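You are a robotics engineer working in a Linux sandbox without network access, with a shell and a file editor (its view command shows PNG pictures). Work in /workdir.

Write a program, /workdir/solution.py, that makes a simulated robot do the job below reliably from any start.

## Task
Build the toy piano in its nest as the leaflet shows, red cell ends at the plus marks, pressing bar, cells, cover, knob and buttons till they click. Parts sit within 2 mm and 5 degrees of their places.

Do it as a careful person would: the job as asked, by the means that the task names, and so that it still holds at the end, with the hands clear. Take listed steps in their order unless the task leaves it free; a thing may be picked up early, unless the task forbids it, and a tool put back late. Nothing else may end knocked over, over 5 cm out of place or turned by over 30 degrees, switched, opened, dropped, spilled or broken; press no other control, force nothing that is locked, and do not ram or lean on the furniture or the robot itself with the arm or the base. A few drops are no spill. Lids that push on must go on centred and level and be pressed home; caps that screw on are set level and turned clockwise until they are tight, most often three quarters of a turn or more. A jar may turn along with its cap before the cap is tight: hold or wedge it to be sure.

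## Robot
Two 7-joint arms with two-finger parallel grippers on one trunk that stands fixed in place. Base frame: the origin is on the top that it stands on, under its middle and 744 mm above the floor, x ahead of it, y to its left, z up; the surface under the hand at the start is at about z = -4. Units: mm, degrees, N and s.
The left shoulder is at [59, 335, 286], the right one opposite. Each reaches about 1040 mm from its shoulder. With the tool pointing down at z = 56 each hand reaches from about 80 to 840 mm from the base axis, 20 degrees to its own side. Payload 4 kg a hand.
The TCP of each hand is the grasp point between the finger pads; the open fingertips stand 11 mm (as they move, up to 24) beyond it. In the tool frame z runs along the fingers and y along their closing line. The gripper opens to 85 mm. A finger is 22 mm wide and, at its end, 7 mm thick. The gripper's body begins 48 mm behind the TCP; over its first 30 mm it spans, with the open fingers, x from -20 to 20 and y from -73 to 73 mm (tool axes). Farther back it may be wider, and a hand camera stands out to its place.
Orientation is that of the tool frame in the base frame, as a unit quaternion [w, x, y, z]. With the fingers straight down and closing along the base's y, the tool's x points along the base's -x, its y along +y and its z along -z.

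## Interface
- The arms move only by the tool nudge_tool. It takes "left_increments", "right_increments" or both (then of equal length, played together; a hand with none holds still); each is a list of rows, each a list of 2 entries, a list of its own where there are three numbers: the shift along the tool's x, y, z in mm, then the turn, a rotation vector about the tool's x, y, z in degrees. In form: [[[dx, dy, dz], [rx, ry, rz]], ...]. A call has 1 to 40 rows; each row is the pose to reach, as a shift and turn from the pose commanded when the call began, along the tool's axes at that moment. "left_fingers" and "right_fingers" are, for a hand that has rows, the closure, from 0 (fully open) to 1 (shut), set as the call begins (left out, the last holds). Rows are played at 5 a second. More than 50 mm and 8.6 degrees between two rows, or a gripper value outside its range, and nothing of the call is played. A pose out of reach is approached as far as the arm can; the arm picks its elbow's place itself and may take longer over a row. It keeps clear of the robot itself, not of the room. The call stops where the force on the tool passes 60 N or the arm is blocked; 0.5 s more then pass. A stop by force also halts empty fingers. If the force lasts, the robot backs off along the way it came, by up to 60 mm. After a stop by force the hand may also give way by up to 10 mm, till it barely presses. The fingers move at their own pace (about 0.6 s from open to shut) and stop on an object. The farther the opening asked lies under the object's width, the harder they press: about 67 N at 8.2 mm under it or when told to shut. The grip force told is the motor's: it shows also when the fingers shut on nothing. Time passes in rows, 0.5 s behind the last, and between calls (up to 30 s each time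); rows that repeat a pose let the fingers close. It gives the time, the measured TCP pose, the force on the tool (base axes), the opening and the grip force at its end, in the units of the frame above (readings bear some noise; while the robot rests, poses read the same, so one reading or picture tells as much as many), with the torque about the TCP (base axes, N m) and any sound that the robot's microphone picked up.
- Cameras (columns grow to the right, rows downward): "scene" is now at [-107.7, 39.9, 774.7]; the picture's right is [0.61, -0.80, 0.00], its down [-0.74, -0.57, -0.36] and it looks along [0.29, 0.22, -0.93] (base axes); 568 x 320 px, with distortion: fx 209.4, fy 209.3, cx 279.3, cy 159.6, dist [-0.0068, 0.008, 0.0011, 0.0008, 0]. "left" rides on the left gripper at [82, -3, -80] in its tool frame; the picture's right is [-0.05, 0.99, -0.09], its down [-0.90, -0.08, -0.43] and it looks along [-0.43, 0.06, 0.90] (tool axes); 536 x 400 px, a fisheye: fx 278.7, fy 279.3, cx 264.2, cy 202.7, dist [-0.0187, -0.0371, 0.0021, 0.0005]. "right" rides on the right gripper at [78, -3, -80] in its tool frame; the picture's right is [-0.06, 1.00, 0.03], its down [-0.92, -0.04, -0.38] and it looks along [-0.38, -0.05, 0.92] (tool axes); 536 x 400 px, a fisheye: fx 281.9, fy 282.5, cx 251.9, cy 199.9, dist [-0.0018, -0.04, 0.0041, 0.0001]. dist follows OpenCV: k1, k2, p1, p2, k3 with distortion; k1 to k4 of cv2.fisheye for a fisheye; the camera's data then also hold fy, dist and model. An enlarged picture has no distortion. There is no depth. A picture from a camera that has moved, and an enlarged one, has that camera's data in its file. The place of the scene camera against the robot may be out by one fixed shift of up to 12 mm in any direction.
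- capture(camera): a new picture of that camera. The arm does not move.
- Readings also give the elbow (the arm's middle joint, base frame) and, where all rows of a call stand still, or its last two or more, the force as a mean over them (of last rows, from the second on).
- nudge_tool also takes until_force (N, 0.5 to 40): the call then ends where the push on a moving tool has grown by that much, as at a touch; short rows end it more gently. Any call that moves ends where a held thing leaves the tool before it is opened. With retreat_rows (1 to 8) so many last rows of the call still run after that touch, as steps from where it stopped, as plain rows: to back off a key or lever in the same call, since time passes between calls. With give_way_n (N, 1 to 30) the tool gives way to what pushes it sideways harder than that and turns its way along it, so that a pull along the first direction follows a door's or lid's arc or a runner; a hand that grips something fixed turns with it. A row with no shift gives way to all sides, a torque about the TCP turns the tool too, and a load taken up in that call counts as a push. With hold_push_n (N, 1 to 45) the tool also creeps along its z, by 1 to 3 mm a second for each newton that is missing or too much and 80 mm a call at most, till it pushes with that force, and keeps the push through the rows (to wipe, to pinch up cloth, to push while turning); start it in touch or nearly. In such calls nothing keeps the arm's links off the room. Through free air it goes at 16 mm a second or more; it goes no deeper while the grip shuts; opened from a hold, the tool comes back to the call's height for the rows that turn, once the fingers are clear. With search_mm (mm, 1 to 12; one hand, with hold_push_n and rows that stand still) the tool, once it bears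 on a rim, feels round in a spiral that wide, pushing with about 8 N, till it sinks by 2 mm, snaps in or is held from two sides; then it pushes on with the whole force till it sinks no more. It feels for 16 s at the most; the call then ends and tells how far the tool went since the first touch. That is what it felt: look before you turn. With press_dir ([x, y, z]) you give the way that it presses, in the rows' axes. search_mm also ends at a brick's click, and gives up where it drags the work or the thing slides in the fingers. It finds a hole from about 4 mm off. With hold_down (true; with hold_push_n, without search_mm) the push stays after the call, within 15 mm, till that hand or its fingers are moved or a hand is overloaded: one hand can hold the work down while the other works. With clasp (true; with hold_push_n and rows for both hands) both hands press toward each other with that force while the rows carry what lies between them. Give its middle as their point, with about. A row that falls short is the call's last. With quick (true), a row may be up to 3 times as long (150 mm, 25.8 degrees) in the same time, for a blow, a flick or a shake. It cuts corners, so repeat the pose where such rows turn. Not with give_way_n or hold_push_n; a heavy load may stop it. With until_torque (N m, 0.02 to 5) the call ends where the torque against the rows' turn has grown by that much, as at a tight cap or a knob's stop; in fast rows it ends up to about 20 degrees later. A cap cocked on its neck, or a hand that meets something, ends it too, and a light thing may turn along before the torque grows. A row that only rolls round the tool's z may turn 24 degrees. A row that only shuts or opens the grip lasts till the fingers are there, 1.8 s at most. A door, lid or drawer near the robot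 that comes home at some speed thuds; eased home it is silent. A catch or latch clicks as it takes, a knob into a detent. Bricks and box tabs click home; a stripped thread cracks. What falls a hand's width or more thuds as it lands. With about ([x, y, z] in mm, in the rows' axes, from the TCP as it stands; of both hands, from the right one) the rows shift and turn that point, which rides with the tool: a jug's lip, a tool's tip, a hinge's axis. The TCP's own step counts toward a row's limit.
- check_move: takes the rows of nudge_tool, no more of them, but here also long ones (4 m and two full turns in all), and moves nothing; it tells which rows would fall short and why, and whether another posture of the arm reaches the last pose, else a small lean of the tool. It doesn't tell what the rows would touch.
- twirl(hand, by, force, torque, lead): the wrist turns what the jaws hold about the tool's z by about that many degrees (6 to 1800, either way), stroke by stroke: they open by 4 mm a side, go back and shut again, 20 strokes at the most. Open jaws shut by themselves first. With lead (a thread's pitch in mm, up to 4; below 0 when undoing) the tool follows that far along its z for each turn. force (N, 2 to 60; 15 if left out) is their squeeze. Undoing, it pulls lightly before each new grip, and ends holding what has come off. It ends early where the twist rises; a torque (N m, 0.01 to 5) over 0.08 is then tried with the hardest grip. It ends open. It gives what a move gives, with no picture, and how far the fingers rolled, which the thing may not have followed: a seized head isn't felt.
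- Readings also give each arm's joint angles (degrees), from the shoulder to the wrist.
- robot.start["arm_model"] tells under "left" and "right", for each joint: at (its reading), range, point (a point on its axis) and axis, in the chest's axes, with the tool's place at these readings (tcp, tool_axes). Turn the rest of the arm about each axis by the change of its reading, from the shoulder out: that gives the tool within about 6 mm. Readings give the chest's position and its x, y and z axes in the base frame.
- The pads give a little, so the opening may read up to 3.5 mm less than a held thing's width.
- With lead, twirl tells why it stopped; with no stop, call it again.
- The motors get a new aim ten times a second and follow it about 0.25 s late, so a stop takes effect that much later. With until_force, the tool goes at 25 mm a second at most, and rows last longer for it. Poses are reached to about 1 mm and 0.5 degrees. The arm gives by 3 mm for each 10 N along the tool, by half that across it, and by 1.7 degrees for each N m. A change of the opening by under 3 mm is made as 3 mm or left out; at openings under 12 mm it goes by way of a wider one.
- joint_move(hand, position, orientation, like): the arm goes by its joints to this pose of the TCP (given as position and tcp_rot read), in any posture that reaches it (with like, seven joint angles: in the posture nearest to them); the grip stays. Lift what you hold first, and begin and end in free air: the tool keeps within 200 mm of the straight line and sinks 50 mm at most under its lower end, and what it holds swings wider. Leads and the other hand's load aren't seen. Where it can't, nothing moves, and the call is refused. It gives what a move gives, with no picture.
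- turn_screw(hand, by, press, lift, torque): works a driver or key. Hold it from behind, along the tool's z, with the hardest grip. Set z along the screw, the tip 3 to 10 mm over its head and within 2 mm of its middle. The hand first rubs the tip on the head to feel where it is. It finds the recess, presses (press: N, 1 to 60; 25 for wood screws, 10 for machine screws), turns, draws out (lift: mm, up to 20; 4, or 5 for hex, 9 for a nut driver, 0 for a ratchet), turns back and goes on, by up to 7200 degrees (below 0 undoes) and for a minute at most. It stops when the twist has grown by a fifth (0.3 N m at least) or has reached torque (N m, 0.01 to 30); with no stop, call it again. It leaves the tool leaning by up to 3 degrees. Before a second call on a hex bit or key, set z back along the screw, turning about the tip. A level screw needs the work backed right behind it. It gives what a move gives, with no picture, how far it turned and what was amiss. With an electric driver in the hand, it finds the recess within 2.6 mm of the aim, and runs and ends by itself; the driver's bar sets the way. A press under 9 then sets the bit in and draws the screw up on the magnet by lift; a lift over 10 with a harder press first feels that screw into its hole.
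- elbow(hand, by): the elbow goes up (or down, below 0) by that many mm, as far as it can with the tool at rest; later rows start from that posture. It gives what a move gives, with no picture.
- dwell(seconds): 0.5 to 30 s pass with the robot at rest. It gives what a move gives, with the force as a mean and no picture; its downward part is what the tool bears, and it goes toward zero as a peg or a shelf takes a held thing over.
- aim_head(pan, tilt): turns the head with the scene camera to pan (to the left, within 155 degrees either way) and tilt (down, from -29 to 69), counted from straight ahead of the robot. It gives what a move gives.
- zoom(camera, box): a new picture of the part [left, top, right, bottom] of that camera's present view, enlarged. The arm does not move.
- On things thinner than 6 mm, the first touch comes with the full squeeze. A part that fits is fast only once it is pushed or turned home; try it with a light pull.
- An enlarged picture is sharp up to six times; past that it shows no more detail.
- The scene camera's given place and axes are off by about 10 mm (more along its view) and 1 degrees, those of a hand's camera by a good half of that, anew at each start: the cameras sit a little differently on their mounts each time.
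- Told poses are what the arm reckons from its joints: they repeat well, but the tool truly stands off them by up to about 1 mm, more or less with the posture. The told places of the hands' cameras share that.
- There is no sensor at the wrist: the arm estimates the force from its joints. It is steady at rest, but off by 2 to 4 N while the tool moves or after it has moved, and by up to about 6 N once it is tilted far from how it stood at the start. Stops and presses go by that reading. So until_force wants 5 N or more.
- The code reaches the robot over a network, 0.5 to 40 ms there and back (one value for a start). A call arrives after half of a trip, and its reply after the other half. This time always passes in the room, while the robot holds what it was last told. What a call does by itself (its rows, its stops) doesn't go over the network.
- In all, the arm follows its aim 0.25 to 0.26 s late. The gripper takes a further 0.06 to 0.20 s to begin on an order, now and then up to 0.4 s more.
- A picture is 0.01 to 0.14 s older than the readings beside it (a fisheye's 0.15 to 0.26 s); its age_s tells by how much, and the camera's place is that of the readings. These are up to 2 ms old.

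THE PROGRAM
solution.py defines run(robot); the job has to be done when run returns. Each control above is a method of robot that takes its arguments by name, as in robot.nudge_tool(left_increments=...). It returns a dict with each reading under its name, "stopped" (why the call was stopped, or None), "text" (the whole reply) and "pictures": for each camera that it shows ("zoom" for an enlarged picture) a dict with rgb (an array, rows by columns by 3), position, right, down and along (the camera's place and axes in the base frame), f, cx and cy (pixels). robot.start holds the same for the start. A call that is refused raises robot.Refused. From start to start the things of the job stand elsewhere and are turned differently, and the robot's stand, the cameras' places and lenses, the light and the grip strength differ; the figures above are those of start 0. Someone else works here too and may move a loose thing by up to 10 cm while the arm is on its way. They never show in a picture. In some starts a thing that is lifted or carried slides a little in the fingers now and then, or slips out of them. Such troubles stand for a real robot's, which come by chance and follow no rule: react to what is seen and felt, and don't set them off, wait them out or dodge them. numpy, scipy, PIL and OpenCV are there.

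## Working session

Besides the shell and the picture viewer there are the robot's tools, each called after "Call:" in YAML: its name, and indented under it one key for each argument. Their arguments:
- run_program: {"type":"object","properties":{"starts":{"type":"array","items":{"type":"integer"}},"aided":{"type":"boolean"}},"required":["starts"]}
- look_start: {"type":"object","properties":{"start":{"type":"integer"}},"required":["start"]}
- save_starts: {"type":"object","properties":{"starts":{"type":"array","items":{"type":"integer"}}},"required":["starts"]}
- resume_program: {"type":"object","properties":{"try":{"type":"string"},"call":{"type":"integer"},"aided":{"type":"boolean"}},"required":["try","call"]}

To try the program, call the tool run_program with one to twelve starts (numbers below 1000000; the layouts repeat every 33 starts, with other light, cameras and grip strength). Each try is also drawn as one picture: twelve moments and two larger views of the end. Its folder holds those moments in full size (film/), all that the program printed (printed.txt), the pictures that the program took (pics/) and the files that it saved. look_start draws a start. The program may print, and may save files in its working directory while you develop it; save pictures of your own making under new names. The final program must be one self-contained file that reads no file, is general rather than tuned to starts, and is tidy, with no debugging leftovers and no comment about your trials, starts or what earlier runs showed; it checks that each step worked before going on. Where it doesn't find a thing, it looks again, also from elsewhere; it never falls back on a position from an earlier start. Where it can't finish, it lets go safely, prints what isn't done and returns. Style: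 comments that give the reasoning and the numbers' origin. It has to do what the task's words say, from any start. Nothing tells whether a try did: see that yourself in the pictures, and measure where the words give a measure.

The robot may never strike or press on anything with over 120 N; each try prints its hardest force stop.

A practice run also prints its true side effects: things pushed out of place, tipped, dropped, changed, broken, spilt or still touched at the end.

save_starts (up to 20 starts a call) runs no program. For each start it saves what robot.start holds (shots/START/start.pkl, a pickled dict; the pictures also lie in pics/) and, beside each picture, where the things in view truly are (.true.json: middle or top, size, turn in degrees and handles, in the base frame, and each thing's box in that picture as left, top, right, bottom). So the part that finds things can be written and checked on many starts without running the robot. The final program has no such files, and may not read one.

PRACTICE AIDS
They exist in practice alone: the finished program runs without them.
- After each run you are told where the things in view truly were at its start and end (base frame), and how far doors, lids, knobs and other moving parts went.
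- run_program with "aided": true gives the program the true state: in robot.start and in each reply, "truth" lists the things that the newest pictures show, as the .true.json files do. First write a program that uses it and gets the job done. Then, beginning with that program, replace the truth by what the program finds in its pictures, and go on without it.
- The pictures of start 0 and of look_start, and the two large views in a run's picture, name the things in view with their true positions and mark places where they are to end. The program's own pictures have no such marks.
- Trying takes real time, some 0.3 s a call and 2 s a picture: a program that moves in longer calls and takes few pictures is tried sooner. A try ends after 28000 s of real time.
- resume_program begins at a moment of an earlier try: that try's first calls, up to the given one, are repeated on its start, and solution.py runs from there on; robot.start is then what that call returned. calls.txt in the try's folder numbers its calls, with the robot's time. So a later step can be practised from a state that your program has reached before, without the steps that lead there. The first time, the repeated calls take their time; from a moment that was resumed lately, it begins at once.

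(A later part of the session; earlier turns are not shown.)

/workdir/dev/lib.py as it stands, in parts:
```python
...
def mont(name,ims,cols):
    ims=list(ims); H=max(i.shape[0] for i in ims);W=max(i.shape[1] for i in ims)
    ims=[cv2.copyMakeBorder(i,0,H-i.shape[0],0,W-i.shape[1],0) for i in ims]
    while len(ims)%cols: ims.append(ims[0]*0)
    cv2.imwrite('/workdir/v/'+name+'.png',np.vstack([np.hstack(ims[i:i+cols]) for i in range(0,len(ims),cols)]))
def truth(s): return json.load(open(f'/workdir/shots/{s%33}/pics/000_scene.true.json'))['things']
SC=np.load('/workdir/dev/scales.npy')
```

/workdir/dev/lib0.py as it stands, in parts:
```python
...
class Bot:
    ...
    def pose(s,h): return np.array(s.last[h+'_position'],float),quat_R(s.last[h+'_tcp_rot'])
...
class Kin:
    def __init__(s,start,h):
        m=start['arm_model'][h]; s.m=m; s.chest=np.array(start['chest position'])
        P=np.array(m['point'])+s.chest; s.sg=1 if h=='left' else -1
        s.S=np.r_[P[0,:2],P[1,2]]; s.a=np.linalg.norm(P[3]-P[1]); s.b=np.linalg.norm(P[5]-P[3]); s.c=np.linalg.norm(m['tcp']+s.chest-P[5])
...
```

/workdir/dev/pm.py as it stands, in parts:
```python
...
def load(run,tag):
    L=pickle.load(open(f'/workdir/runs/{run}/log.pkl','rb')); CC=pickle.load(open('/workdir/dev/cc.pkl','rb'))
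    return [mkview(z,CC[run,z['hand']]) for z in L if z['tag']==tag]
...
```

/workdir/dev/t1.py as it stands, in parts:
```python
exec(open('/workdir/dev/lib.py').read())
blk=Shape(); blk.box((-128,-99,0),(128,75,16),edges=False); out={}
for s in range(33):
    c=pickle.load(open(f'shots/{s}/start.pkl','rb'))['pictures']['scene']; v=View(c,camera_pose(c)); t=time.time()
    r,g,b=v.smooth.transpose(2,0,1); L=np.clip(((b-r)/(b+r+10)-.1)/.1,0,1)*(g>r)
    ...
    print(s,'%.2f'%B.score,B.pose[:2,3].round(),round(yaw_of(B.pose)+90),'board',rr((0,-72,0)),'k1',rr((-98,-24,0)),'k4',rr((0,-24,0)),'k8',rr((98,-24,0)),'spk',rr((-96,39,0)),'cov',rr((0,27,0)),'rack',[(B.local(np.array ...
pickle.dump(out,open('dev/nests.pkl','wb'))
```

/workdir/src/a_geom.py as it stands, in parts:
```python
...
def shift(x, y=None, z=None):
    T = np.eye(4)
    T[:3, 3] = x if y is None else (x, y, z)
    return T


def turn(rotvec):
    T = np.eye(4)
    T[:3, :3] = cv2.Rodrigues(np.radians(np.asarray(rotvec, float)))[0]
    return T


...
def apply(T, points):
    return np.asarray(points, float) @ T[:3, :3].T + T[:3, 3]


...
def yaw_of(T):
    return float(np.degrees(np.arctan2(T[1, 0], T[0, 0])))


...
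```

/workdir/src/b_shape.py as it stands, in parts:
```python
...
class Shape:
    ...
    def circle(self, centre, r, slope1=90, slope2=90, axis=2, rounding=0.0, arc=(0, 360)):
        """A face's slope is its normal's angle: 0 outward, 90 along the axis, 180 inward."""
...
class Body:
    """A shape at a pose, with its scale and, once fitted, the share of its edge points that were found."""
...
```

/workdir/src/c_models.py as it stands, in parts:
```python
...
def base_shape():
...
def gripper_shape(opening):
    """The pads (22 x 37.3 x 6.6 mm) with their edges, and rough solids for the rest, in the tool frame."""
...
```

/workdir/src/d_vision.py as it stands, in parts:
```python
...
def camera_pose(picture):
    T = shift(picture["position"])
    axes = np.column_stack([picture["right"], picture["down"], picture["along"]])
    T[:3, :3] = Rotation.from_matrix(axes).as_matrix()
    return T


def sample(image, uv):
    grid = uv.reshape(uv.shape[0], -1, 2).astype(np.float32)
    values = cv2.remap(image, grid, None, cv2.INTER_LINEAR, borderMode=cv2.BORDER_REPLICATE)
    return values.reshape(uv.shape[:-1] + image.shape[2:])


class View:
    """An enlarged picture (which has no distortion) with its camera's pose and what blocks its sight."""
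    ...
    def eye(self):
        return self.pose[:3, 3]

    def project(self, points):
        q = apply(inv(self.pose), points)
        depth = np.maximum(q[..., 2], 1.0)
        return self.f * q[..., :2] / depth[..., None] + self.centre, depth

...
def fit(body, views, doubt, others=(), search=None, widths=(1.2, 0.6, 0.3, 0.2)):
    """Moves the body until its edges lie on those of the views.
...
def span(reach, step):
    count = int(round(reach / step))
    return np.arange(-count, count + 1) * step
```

```bash
cd /workdir && cat dev/show.py; R=runs/008_start34; python dev/show.py a 4 0.8 $R/z000_base.png:r $R/z021_fing.png:r $R/z024_fing.png:r $R/z027_rack.png:r $R/z039_key.png:r $R/z068_small.png:r $R/z072_spk.png:r $R/z083_cover.png; ls runs/005_start2 | head -30; cat shots/1/pics/000_scene.true.json | head -60
```

```text
import sys,cv2,numpy as np
# usage: show.py out cols scale file[:r] ...
out,cols,sc=sys.argv[1],int(sys.argv[2]),float(sys.argv[3])
ims=[]
for f in sys.argv[4:]:
    r=f.endswith(':r'); f=f[:-2] if r else f
    im=cv2.imread(f)
    if r: im=im[::-1,::-1].copy()
    im=cv2.resize(im,None,fx=sc,fy=sc,interpolation=cv2.INTER_CUBIC if sc>1 else cv2.INTER_AREA)
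    cv2.putText(im,f.split('/')[-1][:-4],(3,14),0,0.5,(0,255,255),1)
    ims.append(im)
H=max(i.shape[0] for i in ims);W=max(i.shape[1] for i in ims)
ims=[cv2.copyMakeBorder(i,0,H-i.shape[0],0,W-i.shape[1],0) for i in ims]
while len(ims)%cols: ims.append(ims[0]*0)
cv2.imwrite(out,np.vstack([np.hstack(ims[i:i+cols]) for i in range(0,len(ims),cols)]))
calls.txt
film
film.png
leaf0.png
leaf1.png
leaf2.png
leaf3.png
leaf4.png
leaf5.png
log.pkl
pics
printed.txt
solution.py
z00_scene_base.png
z01_base.png
z02_b.png
z03_b.png
z04_b.png
z05_b.png
z06_b.png
z07_b.png
z08_c.png
z09_c.png
z10_c.png
z11_c.png
z12_c.png
z13_c.png
z14_key.png
z15_key.png
z16_tray.png
{"time_s": 0.0, "things": [{"name": "contact board", "centre": [422.0, -24.0, 12.0], "size": [226.0, 22.0, 2.0], "yaw": 100.0, "tilt": 0, "foot_top_z": [11.0, 12.0], "box": [221, 126, 272, 144]}, {"name": "dome strip", "centre": [473.0, -27.0, 13.0], "size": [220.0, 16.0, 9.0], "yaw": -89.0, "tilt": 0, "foot_top_z": [3.0, 24.0], "box": [222, 120, 270, 129]}, {"name": "red piano key", "centre": [406.0, 323.0, 8.0], "size": [26.0, 101.0, 14.0], "yaw": 139.0, "tilt": 0, "foot_top_z": [1.0, 15.0], "box": [154, 140, 175, 156]}, {"name": "orange piano key", "centre": [101.0, 180.0, 4.0], "size": [26.0, 101.0, 14.0], "yaw": 12.0, "tilt": 0, "foot_top_z": [-3.0, 11.0], "box": [188, 207, 216, 222]}, {"name": "yellow piano key", "centre": [263.0, 263.0, 8.0], "size": [26.0, 101.0, 14.0], "yaw": 158.0, "tilt": 0, "foot_top_z": [1.0, 15.0], "box": [165, 172, 192, 182]}, {"name": "green piano key", "centre": [364.0, 172.0, 8.0], "size": [26.0, 101.0, 14.0], "yaw": -51.0, "tilt": 0, "foot_top_z": [1.0, 15.0], "box": [194, 145, 213, 162]}, {"name": "teal piano key", "centre": [541.0, 241.0, 4.0], "size": [26.0, 101.0, 14.0], "yaw": 147.0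, "tilt": 0, "foot_top_z": [-3.0, 11.0], "box": [175, 115, 197, 127]}, {"name": "blue piano key", "centre": [333.0, 457.0, 4.0], "size": [26.0, 101.0, 14.0], "yaw": 56.0, "tilt": 0, "foot_top_z": [-3.0, 11.0], "box": [122, 157, 142, 180]}, {"name": "purple piano key", "centre": [126.0, 7.0, 4.0], "size": [26.0, 101.0, 14.0], "yaw": 170.0, "tilt": 0, "foot_top_z": [-3.0, 11.0], "box": [235, 198, 262, 206]}, {"name": "pink piano key", "centre": [320.0, 250.0, 8.0], "size": [26.0, 101.0, 14.0], "yaw": 1.0, "tilt": 0, "foot_top_z": [1.0, 15.0], "box": [170, 159, 196, 168]}, {"name": "large speaker", "centre": [573.0, -325.0, 3.0], "size": [40.0, 39.0, 13.0], "yaw": 49.0, "tilt": 0, "foot_top_z": [-3.0, 10.0], "box": [302, 98, 310, 107]}, {"name": "key bar", "centre": [521.0, -46.0, 15.0], "size": [244.0, 14.0, 8.0], "yaw": 85.0, "tilt": 0, "foot_top_z": [11.0, 19.0], "box": [222, 113, 276, 118]}, {"name": "dry cell", "centre": [386.0, -217.0, 4.0], "size": [50.0, 14.0, 14.0], "yaw": 158.0, "tilt": 90, "foot_top_z": [-3.0, 11.0], "box": [289, 132, 294, 142]}, {"name": "dry cell", "centre": [423.0, -379.0, 10.0], "size": [50.0, 14.0, 14.0], "yaw": 176.0, "tilt": 0, "foot_top_z": [3.0, 17.0], "box": [323, 120, 328, 130]}, {"name": "dry cell", "centre": [357.0, -517.0, 4.0], "size": [50.0, 14.0, 14.0], "yaw": 125.0, "tilt": 0, "foot_top_z": [-3.0, 11.0], "box": [354, 129, 363, 139]}, {"name": "piano cover", "centre": [248.0, -384.0, 20.0], "size": [256.0, 112.0, 47.0], "yaw": -86.0, "tilt": 0, "foot_top_z": [-3.0, 44.0], "box": [305, 141, 368, 178]}]}Traceback (most recent call last):
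  File "/workdir/dev/show.py", line 15, in <module>
    cv2.imwrite(out,np.vstack([np.hstack(ims[i:i+cols]) for i in range(0,len(ims),cols)]))
    ~~~~~~~~~~~^^^^^^^^^^^^^^^^^^^^^^^^^^^^^^^^^^^^^^^^^^^^^^^^^^^^^^^^^^^^^^^^^^^^^^^^^^^
cv2.error: OpenCV(4.12.0) /io/opencv/modules/imgcodecs/src/loadsave.cpp:1051: error: (-2:Unspecified error) could not find a writer for the specified extension in function 'imwrite_'
```

View /workdir/v/a.png

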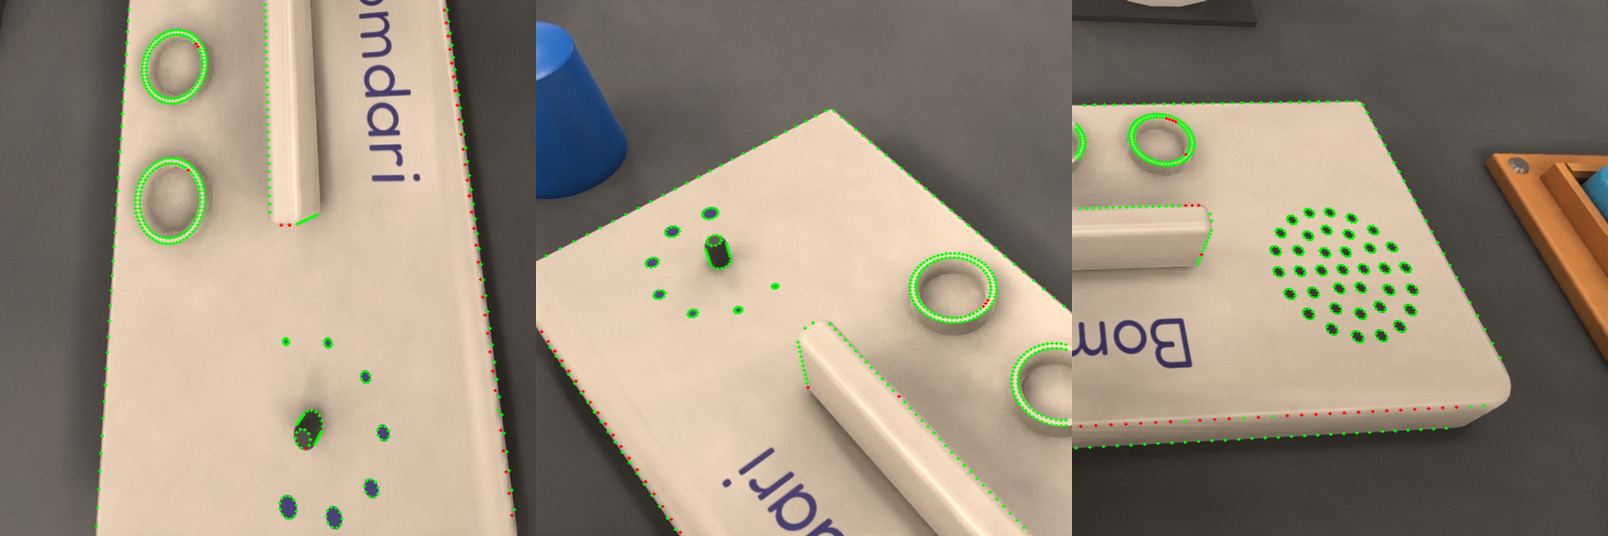

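```bash
cd /workdir && R=runs/008_start34; python dev/show.py v/a.png 4 0.8 $R/z000_base.png:r $R/z021_fing.png:r $R/z024_fing.png:r $R/z027_rack.png:r $R/z039_key.png:r $R/z068_small.png:r $R/z072_spk.png:r runs/005_start2/leaf0.png
```

```text
(no output)
```

View /workdir/v/a.png

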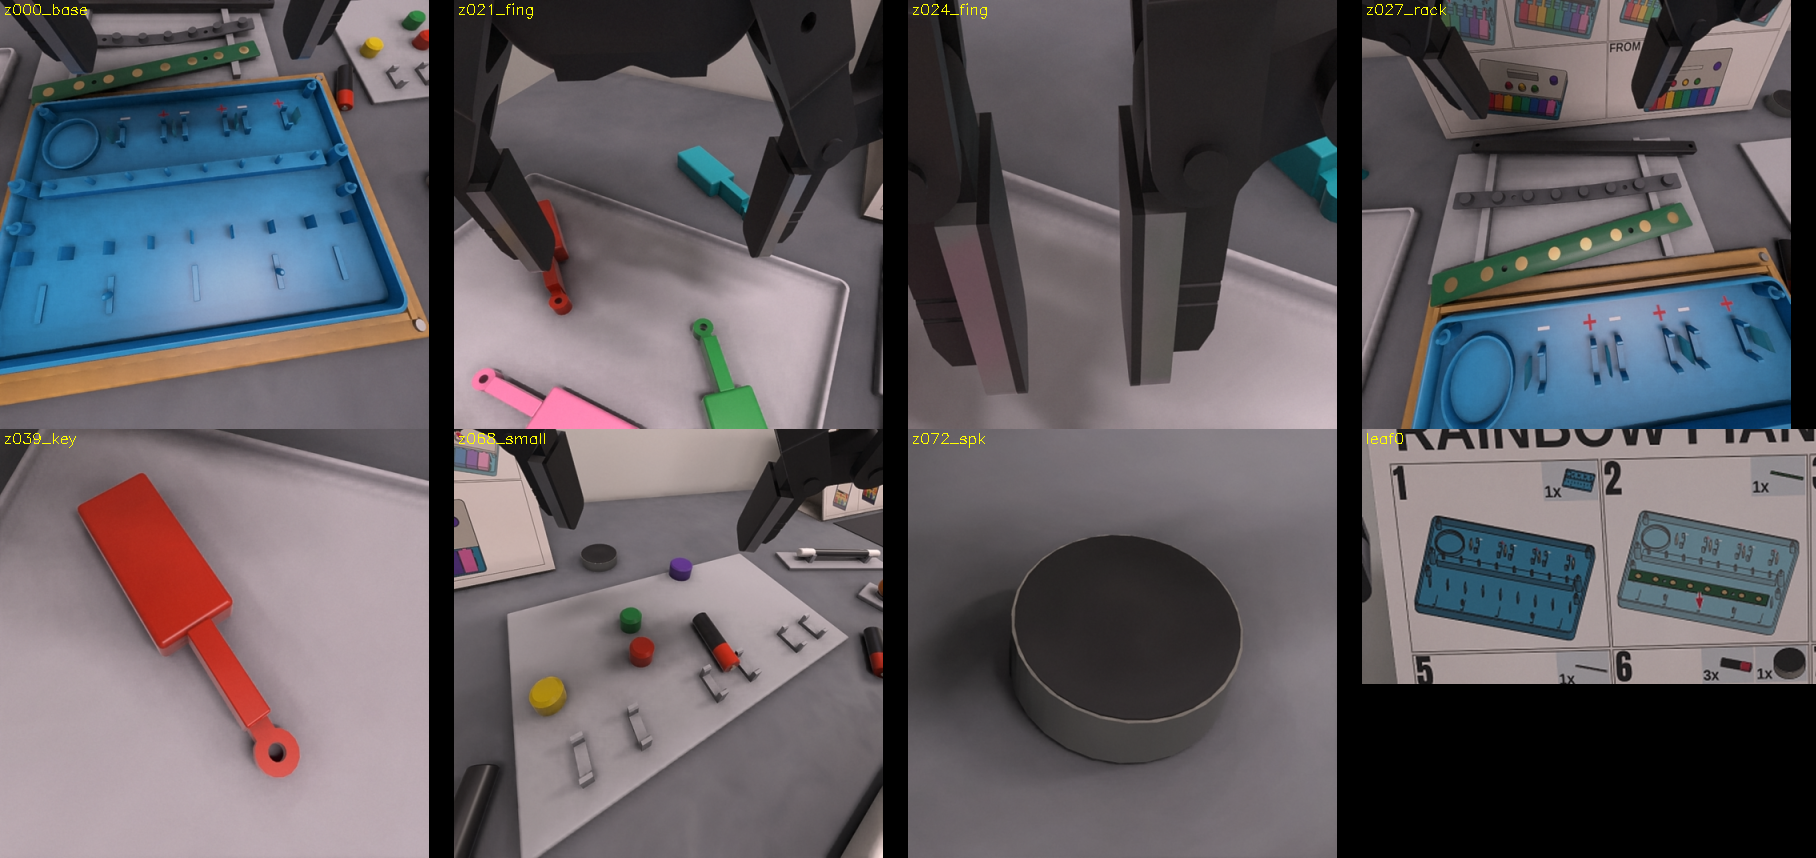

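```bash
cd /workdir && cat > /tmp/a.py <<'E'
exec(open('/workdir/dev/lib.py').read())
N=pickle.load(open('dev/nests.pkl','rb')); ims=[]
for s in (0,2,5,10,12,13,16,17,22,24,29,32):
    st=pickle.load(open(f'shots/{s}/start.pkl','rb')); c=st['pictures']['scene']; v=View(c,camera_pose(c))
    y,x=np.meshgrid(np.arange(1000,-1000,-3.2),np.arange(1000,-150,-3.2))
    im=sample(v.rgb,v.project(np.dstack([x,y,0*x-4]))[0])[:,:,::-1].copy()
    for X_ in range(0,1000,100):
        for Y_ in range(-900,1000,100): cv2.circle(im,(int((1000-Y_)/3.2),int((1000-X_)/3.2)),2 if X_%500==0 and Y_%500==0 else 0,(0,0,255),-1)
    cv2.putText(im,str(s),(3,14),0,0.5,(0,255,255),1); ims.append(im)
mont('a',ims,3)
print(st['arm_model']['left']['range'], st['arm_model']['right']['range'])
print([k for k in st], [k for k in st['pictures']['left']])
E
python /tmp/a.py
```

```text
[[-175.0, 175.0], [-126.0, 126.0], [-175.0, 175.0], [2.0, 145.0], [-175.0, 175.0], [-117.0, 117.0], [-175.0, 175.0]] [[-175.0, 175.0], [-126.0, 126.0], [-175.0, 175.0], [2.0, 145.0], [-175.0, 175.0], [-117.0, 117.0], [-175.0, 175.0]]
['stopped', 'text', 'time', 'left_position', 'left_tcp_rot', 'left_ft_force', 'left_torque', 'left_opening', 'left_grip_force', 'left_joint angles', 'left_elbow', 'right_position', 'right_tcp_rot', 'right_ft_force', 'right_torque', 'right_opening', 'right_grip_force', 'right_joint angles', 'right_elbow', 'chest position', 'chest axes', 'head pan, tilt', 'pictures', 'arm_model'] ['position', 'right', 'down', 'along', 'f', 'cx', 'cy', 'fy', 'dist', 'model', 'age_s', 'rgb']
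```

View /workdir/v/a.png

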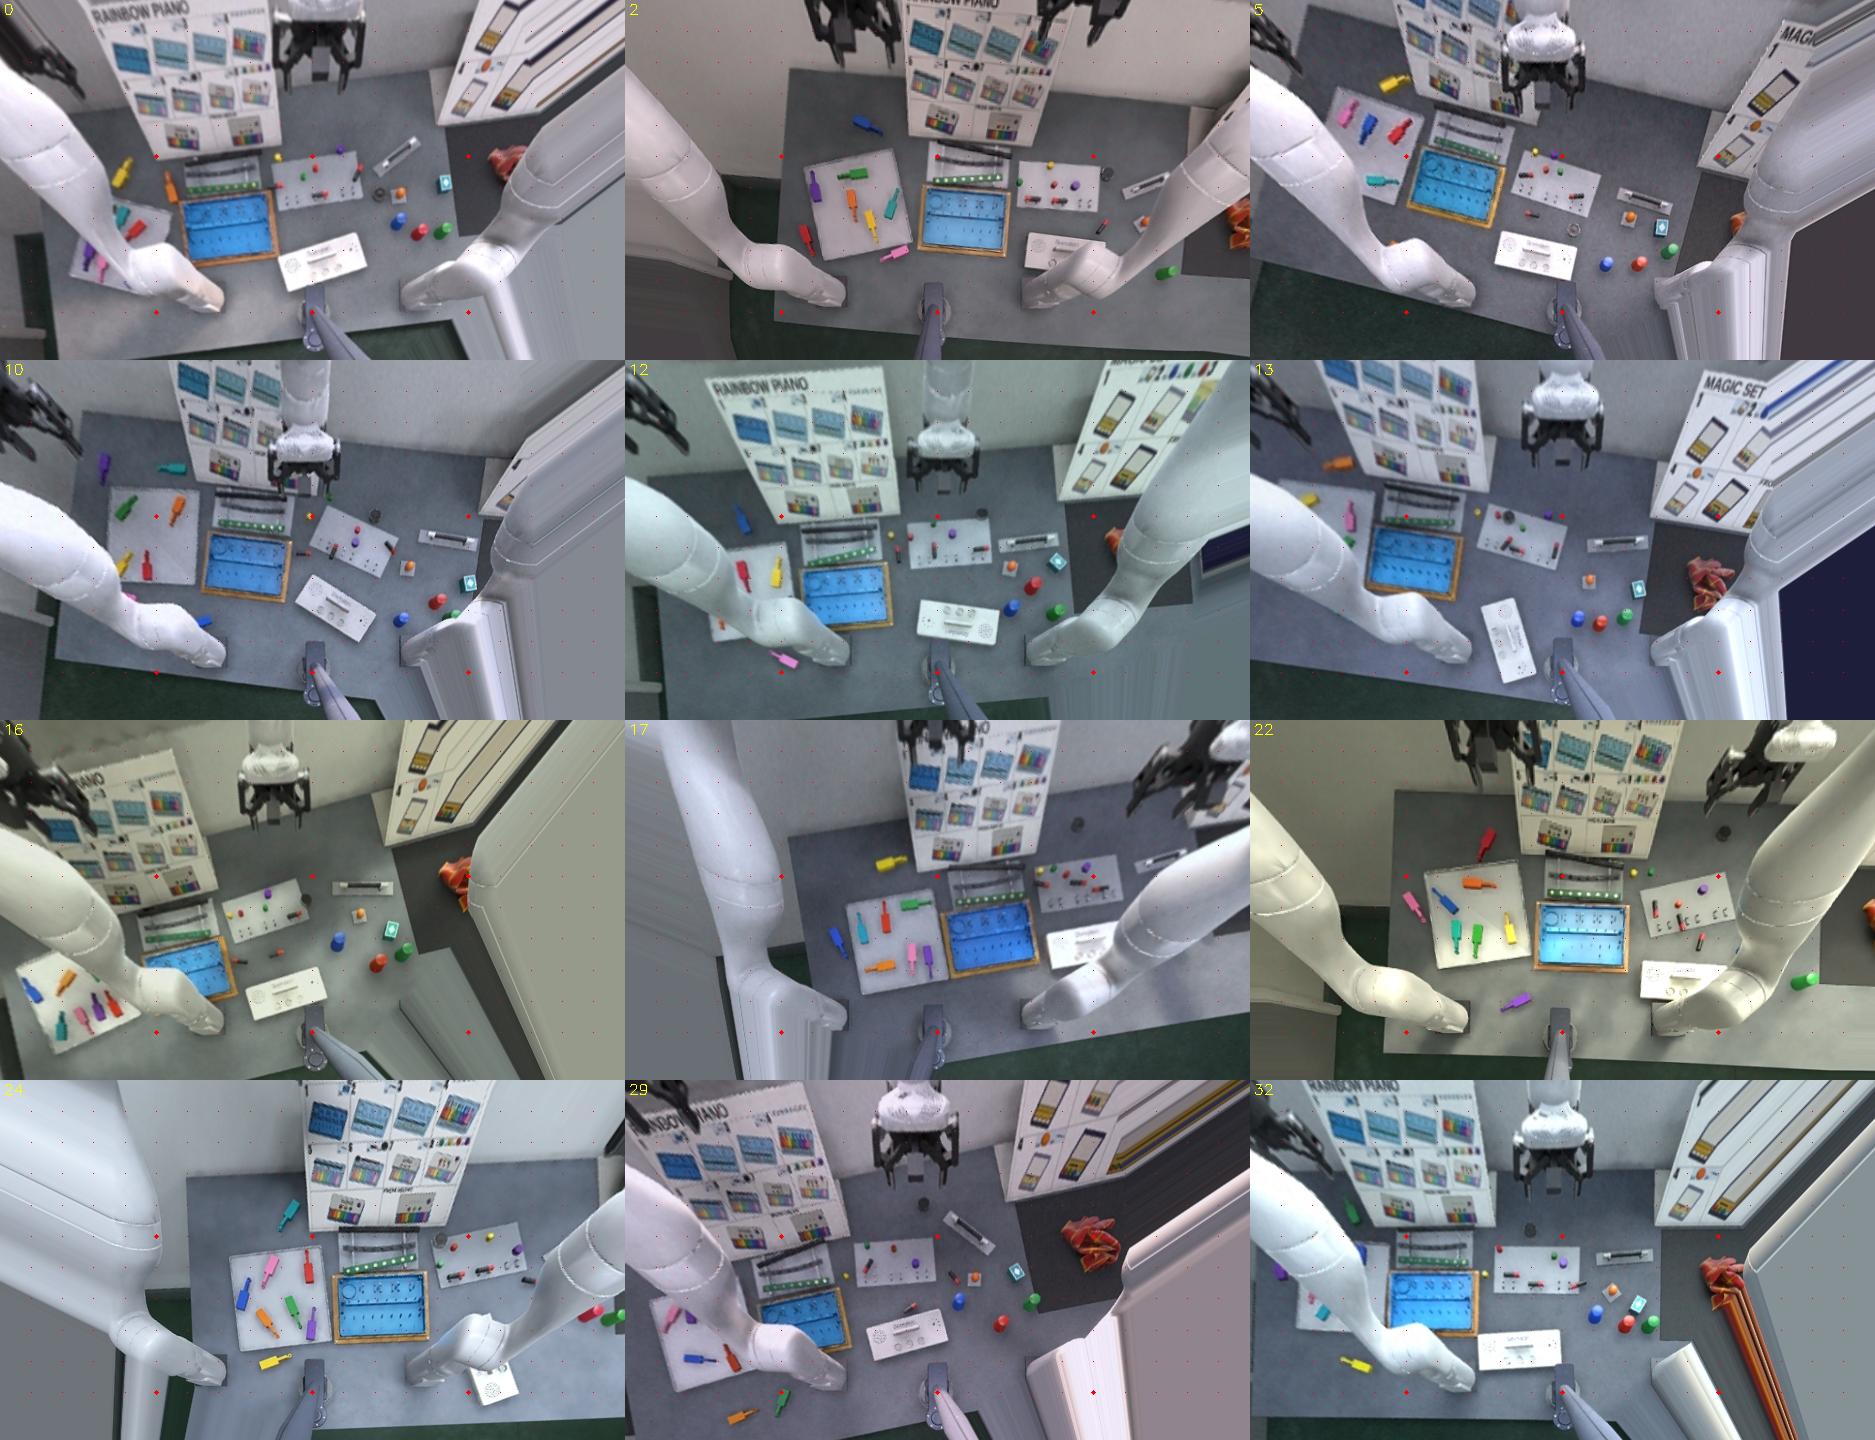

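```bash
cd /workdir && cat > /tmp/a.py <<'E'
exec(open('/workdir/dev/lib.py').read())
N=pickle.load(open('dev/nests.pkl','rb')); ims=[]
for s in range(33):
    st=pickle.load(open(f'shots/{s}/start.pkl','rb')); c=st['pictures']['scene']; v=View(c,camera_pose(c))
    x,y=np.meshgrid(np.arange(-330,330,2.5),np.arange(540,-130,-2.5))
    im=sample(v.rgb,v.project(apply(N[s],np.dstack([x,y,0*x-10])))[0])[:,:,::-1].copy()
    for X_ in range(-300,301,100):
        for Y_ in range(0,501,100): cv2.circle(im,(int((X_+330)/2.5),int((540-Y_)/2.5)),1,(0,0,255),-1)
    cv2.putText(im,'%d %.2f'%(s,SC[s]),(3,14),0,0.5,(0,255,255),1); ims.append(im)
mont('a',ims,7)
for nm,idx in (('keys',range(2,10)),('spk',[10]),('cells',[12,13,14]),('cover',[15]),('board',[0]),('strip',[1]),('bar',[11])):
    P=np.array([apply(inv(N[s]),truth(s)[i]['centre']) for s in range(33) for i in idx]); print(nm,P.min(0),P.max(0))
E
python /tmp/a.py
```

```text
keys [-561.88 -281.66   -4.  ] [ 89.75 343.02   2.  ]
spk [176.28 -56.51  -4.  ] [500.02 348.55   3.  ]
cells [161.56 -51.63  -4.  ] [513.59 150.95   8.  ]
cover [ 275.67 -231.14   12.  ] [363.67 -66.94  15.  ]
board [-35.23  86.63   3.  ] [ 41.23 151.08   5.  ]
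strip [-33.8  137.85   5.  ] [ 38.27 195.72   7.  ]
bar [-38.92 169.09   2.  ] [ 47.76 248.4    8.  ]
```

View /workdir/v/a.png

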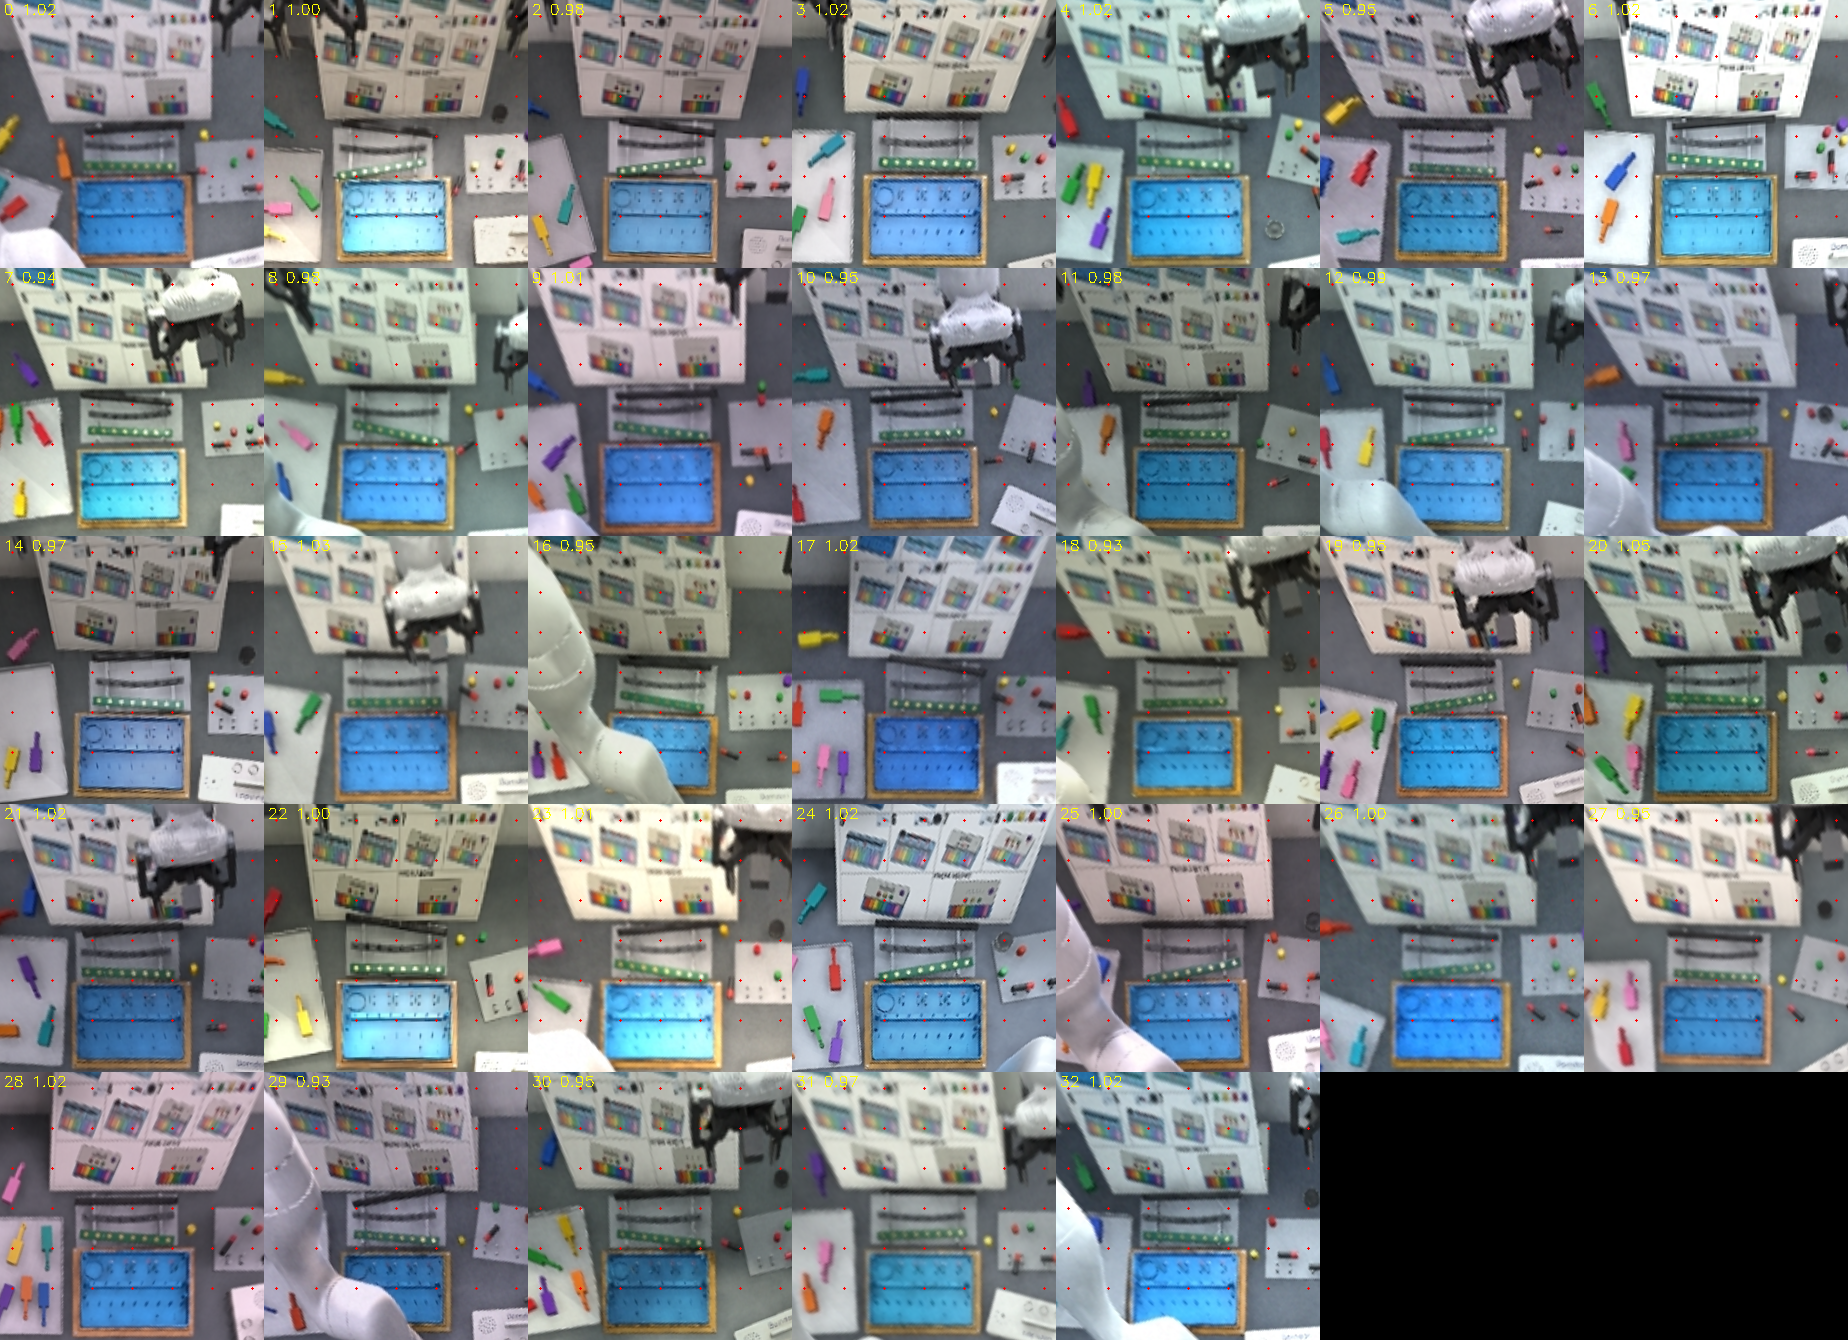

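```bash
cd /workdir && sed -n '1,12p' dev/pm.py | cut -c1-220; cat > /tmp/a.py <<'E'
exec(open('/workdir/dev/lib.py').read())
L=pickle.load(open('runs/008_start34/log.pkl','rb')); CC=pickle.load(open('dev/cc.pkl','rb'))
def mk(z):
    T=np.eye(4);T[:3,3],T[:3,:3]=z['pose']
    return View(z,camera_pose(z)@CC['008_start34',z['hand']],[Body(gripper_shape(z['opening']),T)])
N=pickle.load(open('dev/nests.pkl','rb'))
V=[mk(z) for z in L if z['tag']=='base' and z['hand']=='left']
B=Body(base_shape(),N[1].copy(),1.0); B.pose[2,3]=7.6
B=fit(B,V[:1],[30,30,3,.2,.2,5,0],search=[span(24,2),span(24,2),0,0,0,span(3,1),0],widths=(2,1,.5)); print(B.score)
B=fit(B,V[:9],[3,3,3,.2,.2,1,0]); print(B.score,B.pose[:3,3],yaw_of(B.pose)); pickle.dump(B.pose,open('dev/b34.pkl','wb'))
v=mk(L[27]); ims=[]
for lean in (15,20,25,30):
    T=B.pose@shift(0,243,-10.6)@turn(X*(90-lean))
    x,y=np.meshgrid(np.arange(-230,230,.6),np.arange(200,-20,-.6))
    im=sample(v.rgb,v.project(apply(T,np.dstack([x,y,0*x])))[0])[:,:,::-1].copy()
    for X_ in range(-200,201,20):
        for Y_ in range(0,201,20): cv2.circle(im,(int((X_+230)/.6),int((200-Y_)/.6)),1,(0,0,255),-1)
    ims.append(im)
mont('a',ims,2)
E
python /tmp/a.py
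```

```text
# parametric models + offline bundle
import sys,pickle
exec(open('/workdir/src/a_geom.py').read()+open('/workdir/src/b_shape.py').read()+open('/workdir/src/d_vision.py').read())
np.set_printoptions(suppress=True,linewidth=170,precision=2)
from types import SimpleNamespace as NS
BASE=dict(pitch=27.5,kr=2,ktip=1.1,ktop=23.7,railx=105.5,raily0=-5.8,raily1=6.1,railz=12.6,bx=114,by=0,br=5,bz=24.2,btop=32,bpr=2.2,
 cx=116,cy0=-25.3,cy1=64.8,cr=4.5,cz=13.5,ctop=21.5,cpr=2.2,px=55,py=-69.7,ptop=11,pr=2,ribx=97.5,ribl=10,ribw=1.5,ribz=1.5,
 fy=-45,fl=4,fw=.5,fz=16,c0=18,cp=53.6,my=59.6,mx=17,ml=4,mw=.8,crx=18,crw=1.5,cry=40,crl=9.5,crt=2,crz=11,crb=3,plw=.5,pll=5,plz=15,rx=-95,ry=39.2,ro=22,ri=20.3,rz=5,
 wx=128,wy0=-98,wy1=75,wz=14,wt=2.5)
def base(d):
    p=NS(**d); s=Shape()
    for i in range(8): s.pin((i-3.5)*p.pitch,0,p.railz,p.ktop,p.kr,p.ktip,1.8)
0.9110320284697508
0.892464739343879 [312.21 -56.06   8.34] -89.05739231251052
```

View /workdir/v/a.png

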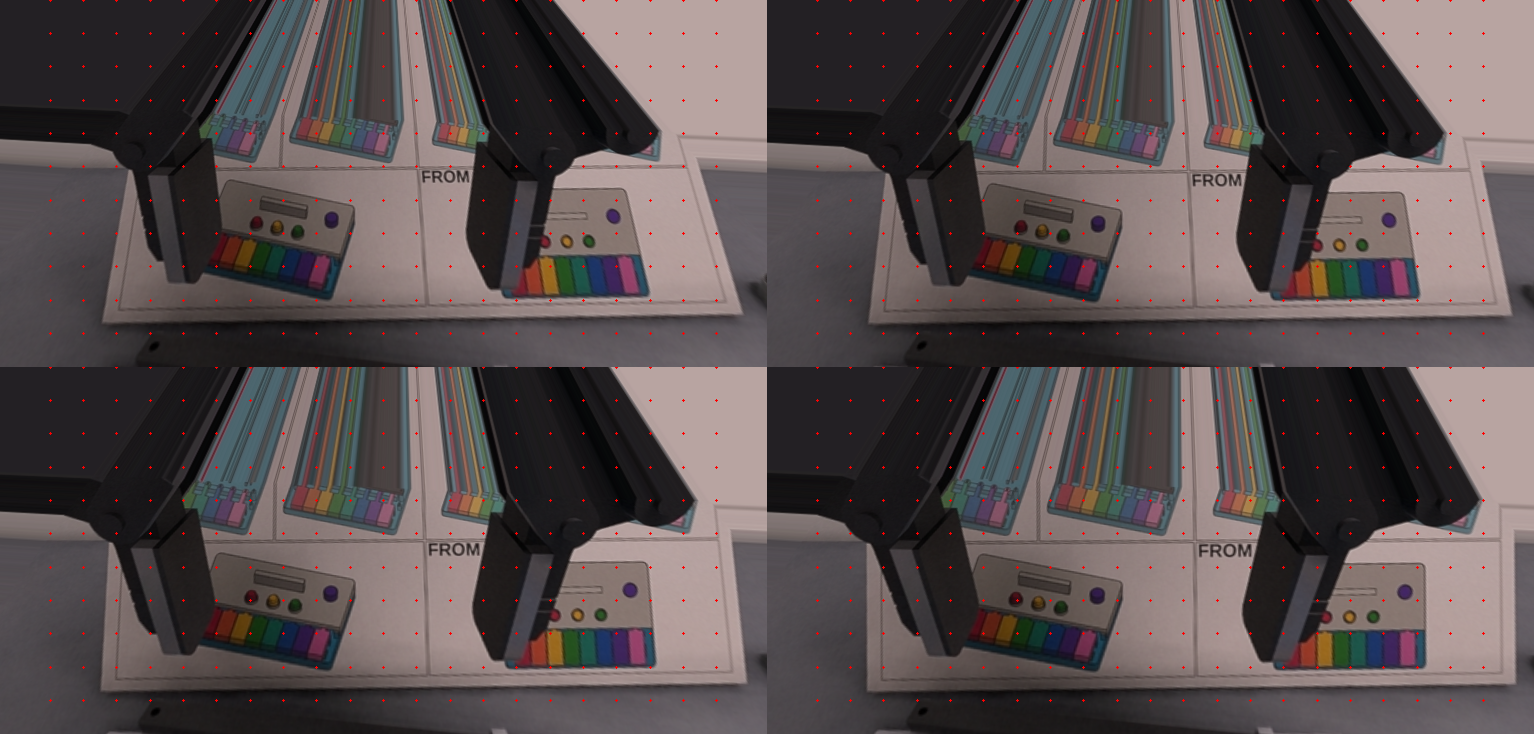

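```bash
cd /workdir
df -h /workdir | tail -1; du -sh runs/008_start34 runs/008_start34/*/; ls runs/008_start34/pics | head -8; head -5 runs/008_start34/calls.txt | cut -c1-200; cat runs/008_start34/pics/00[1-3]*zoom.json | head -c 700; python - <<'E'
import pickle
st=pickle.load(open('/workdir/shots/5/start.pkl','rb'))
for k in ('left_position','left_tcp_rot','right_tcp_rot','left_joint angles','left_opening'): print(k,st[k])
c=st['pictures']['left']; print({k:v for k,v in c.items() if k!='rgb'})
L=pickle.load(open('/workdir/runs/008_start34/log.pkl','rb'))
for i in (0,1,21,24,27,68): z=L[i]; print(z['box'],z['rgb'].shape,z['f'],z['cx'],z['cy'],z['pose'][0])
E
```

```text
/dev/vda        252G  1.9G   80G   3% /
148M	runs/008_start34
000_left.json
000_left.png
000_right.json
000_right.png
000_scene.json
000_scene.png
005_zoom.json
005_zoom.png
1 14.8 s joint_move
2 17.1 s joint_move
3 18.1 s dwell
4 18.2 s zoom
5 18.2 s zoom
left_position [472.8, 621.9, 272.5]
left_tcp_rot [0.0, 0.0, 1.0, 0.0]
right_tcp_rot [0.0, 0.0, 1.0, 0.0]
left_joint angles [-18.5, 29.6, 28.5, 76.0, -13.9, 77.7, -133.2]
left_opening 85.3
{'position': array([395.8, 624.7, 345.3]), 'right': array([0.0152, 0.9994, 0.0307]), 'down': array([ 0.8838, -0.0278,  0.4669]), 'along': array([ 0.4675,  0.02  , -0.8838]), 'f': 282.5, 'cx': 269.2, 'cy': 197.8, 'fy': 283.2, 'dist': array([ 0.0197, -0.0298,  0.0041, -0.0007]), 'model': 'fisheye', 'age_s': 0.197}
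[106, 0, 415, 290] (536, 536, 3) 302.5 269.6 384.7 [336.8 -68.8 132.8]
[104, 84, 248, 228] (536, 536, 3) 795.5 574.6 439.5 [336.8 -68.8 132.8]
[108, 141, 418, 400] (536, 536, 3) 306.0 263.2 136.0 [399.9 229.9  70.6]
[192, 226, 334, 367] (536, 536, 3) 841.4 260.7 -74.6 [399.9 229.9  70.4]
[80, 0, 444, 332] (536, 536, 3) 231.4 265.7 341.3 [496.  -28.7 122.2]
[102, 0, 449, 313] (536, 536, 3) 279.0 270.2 347.9 [ 446.3 -330.3  113. ]cat: 'runs/008_start34/pics/00[1-3]*zoom.json': No such file or directory
```

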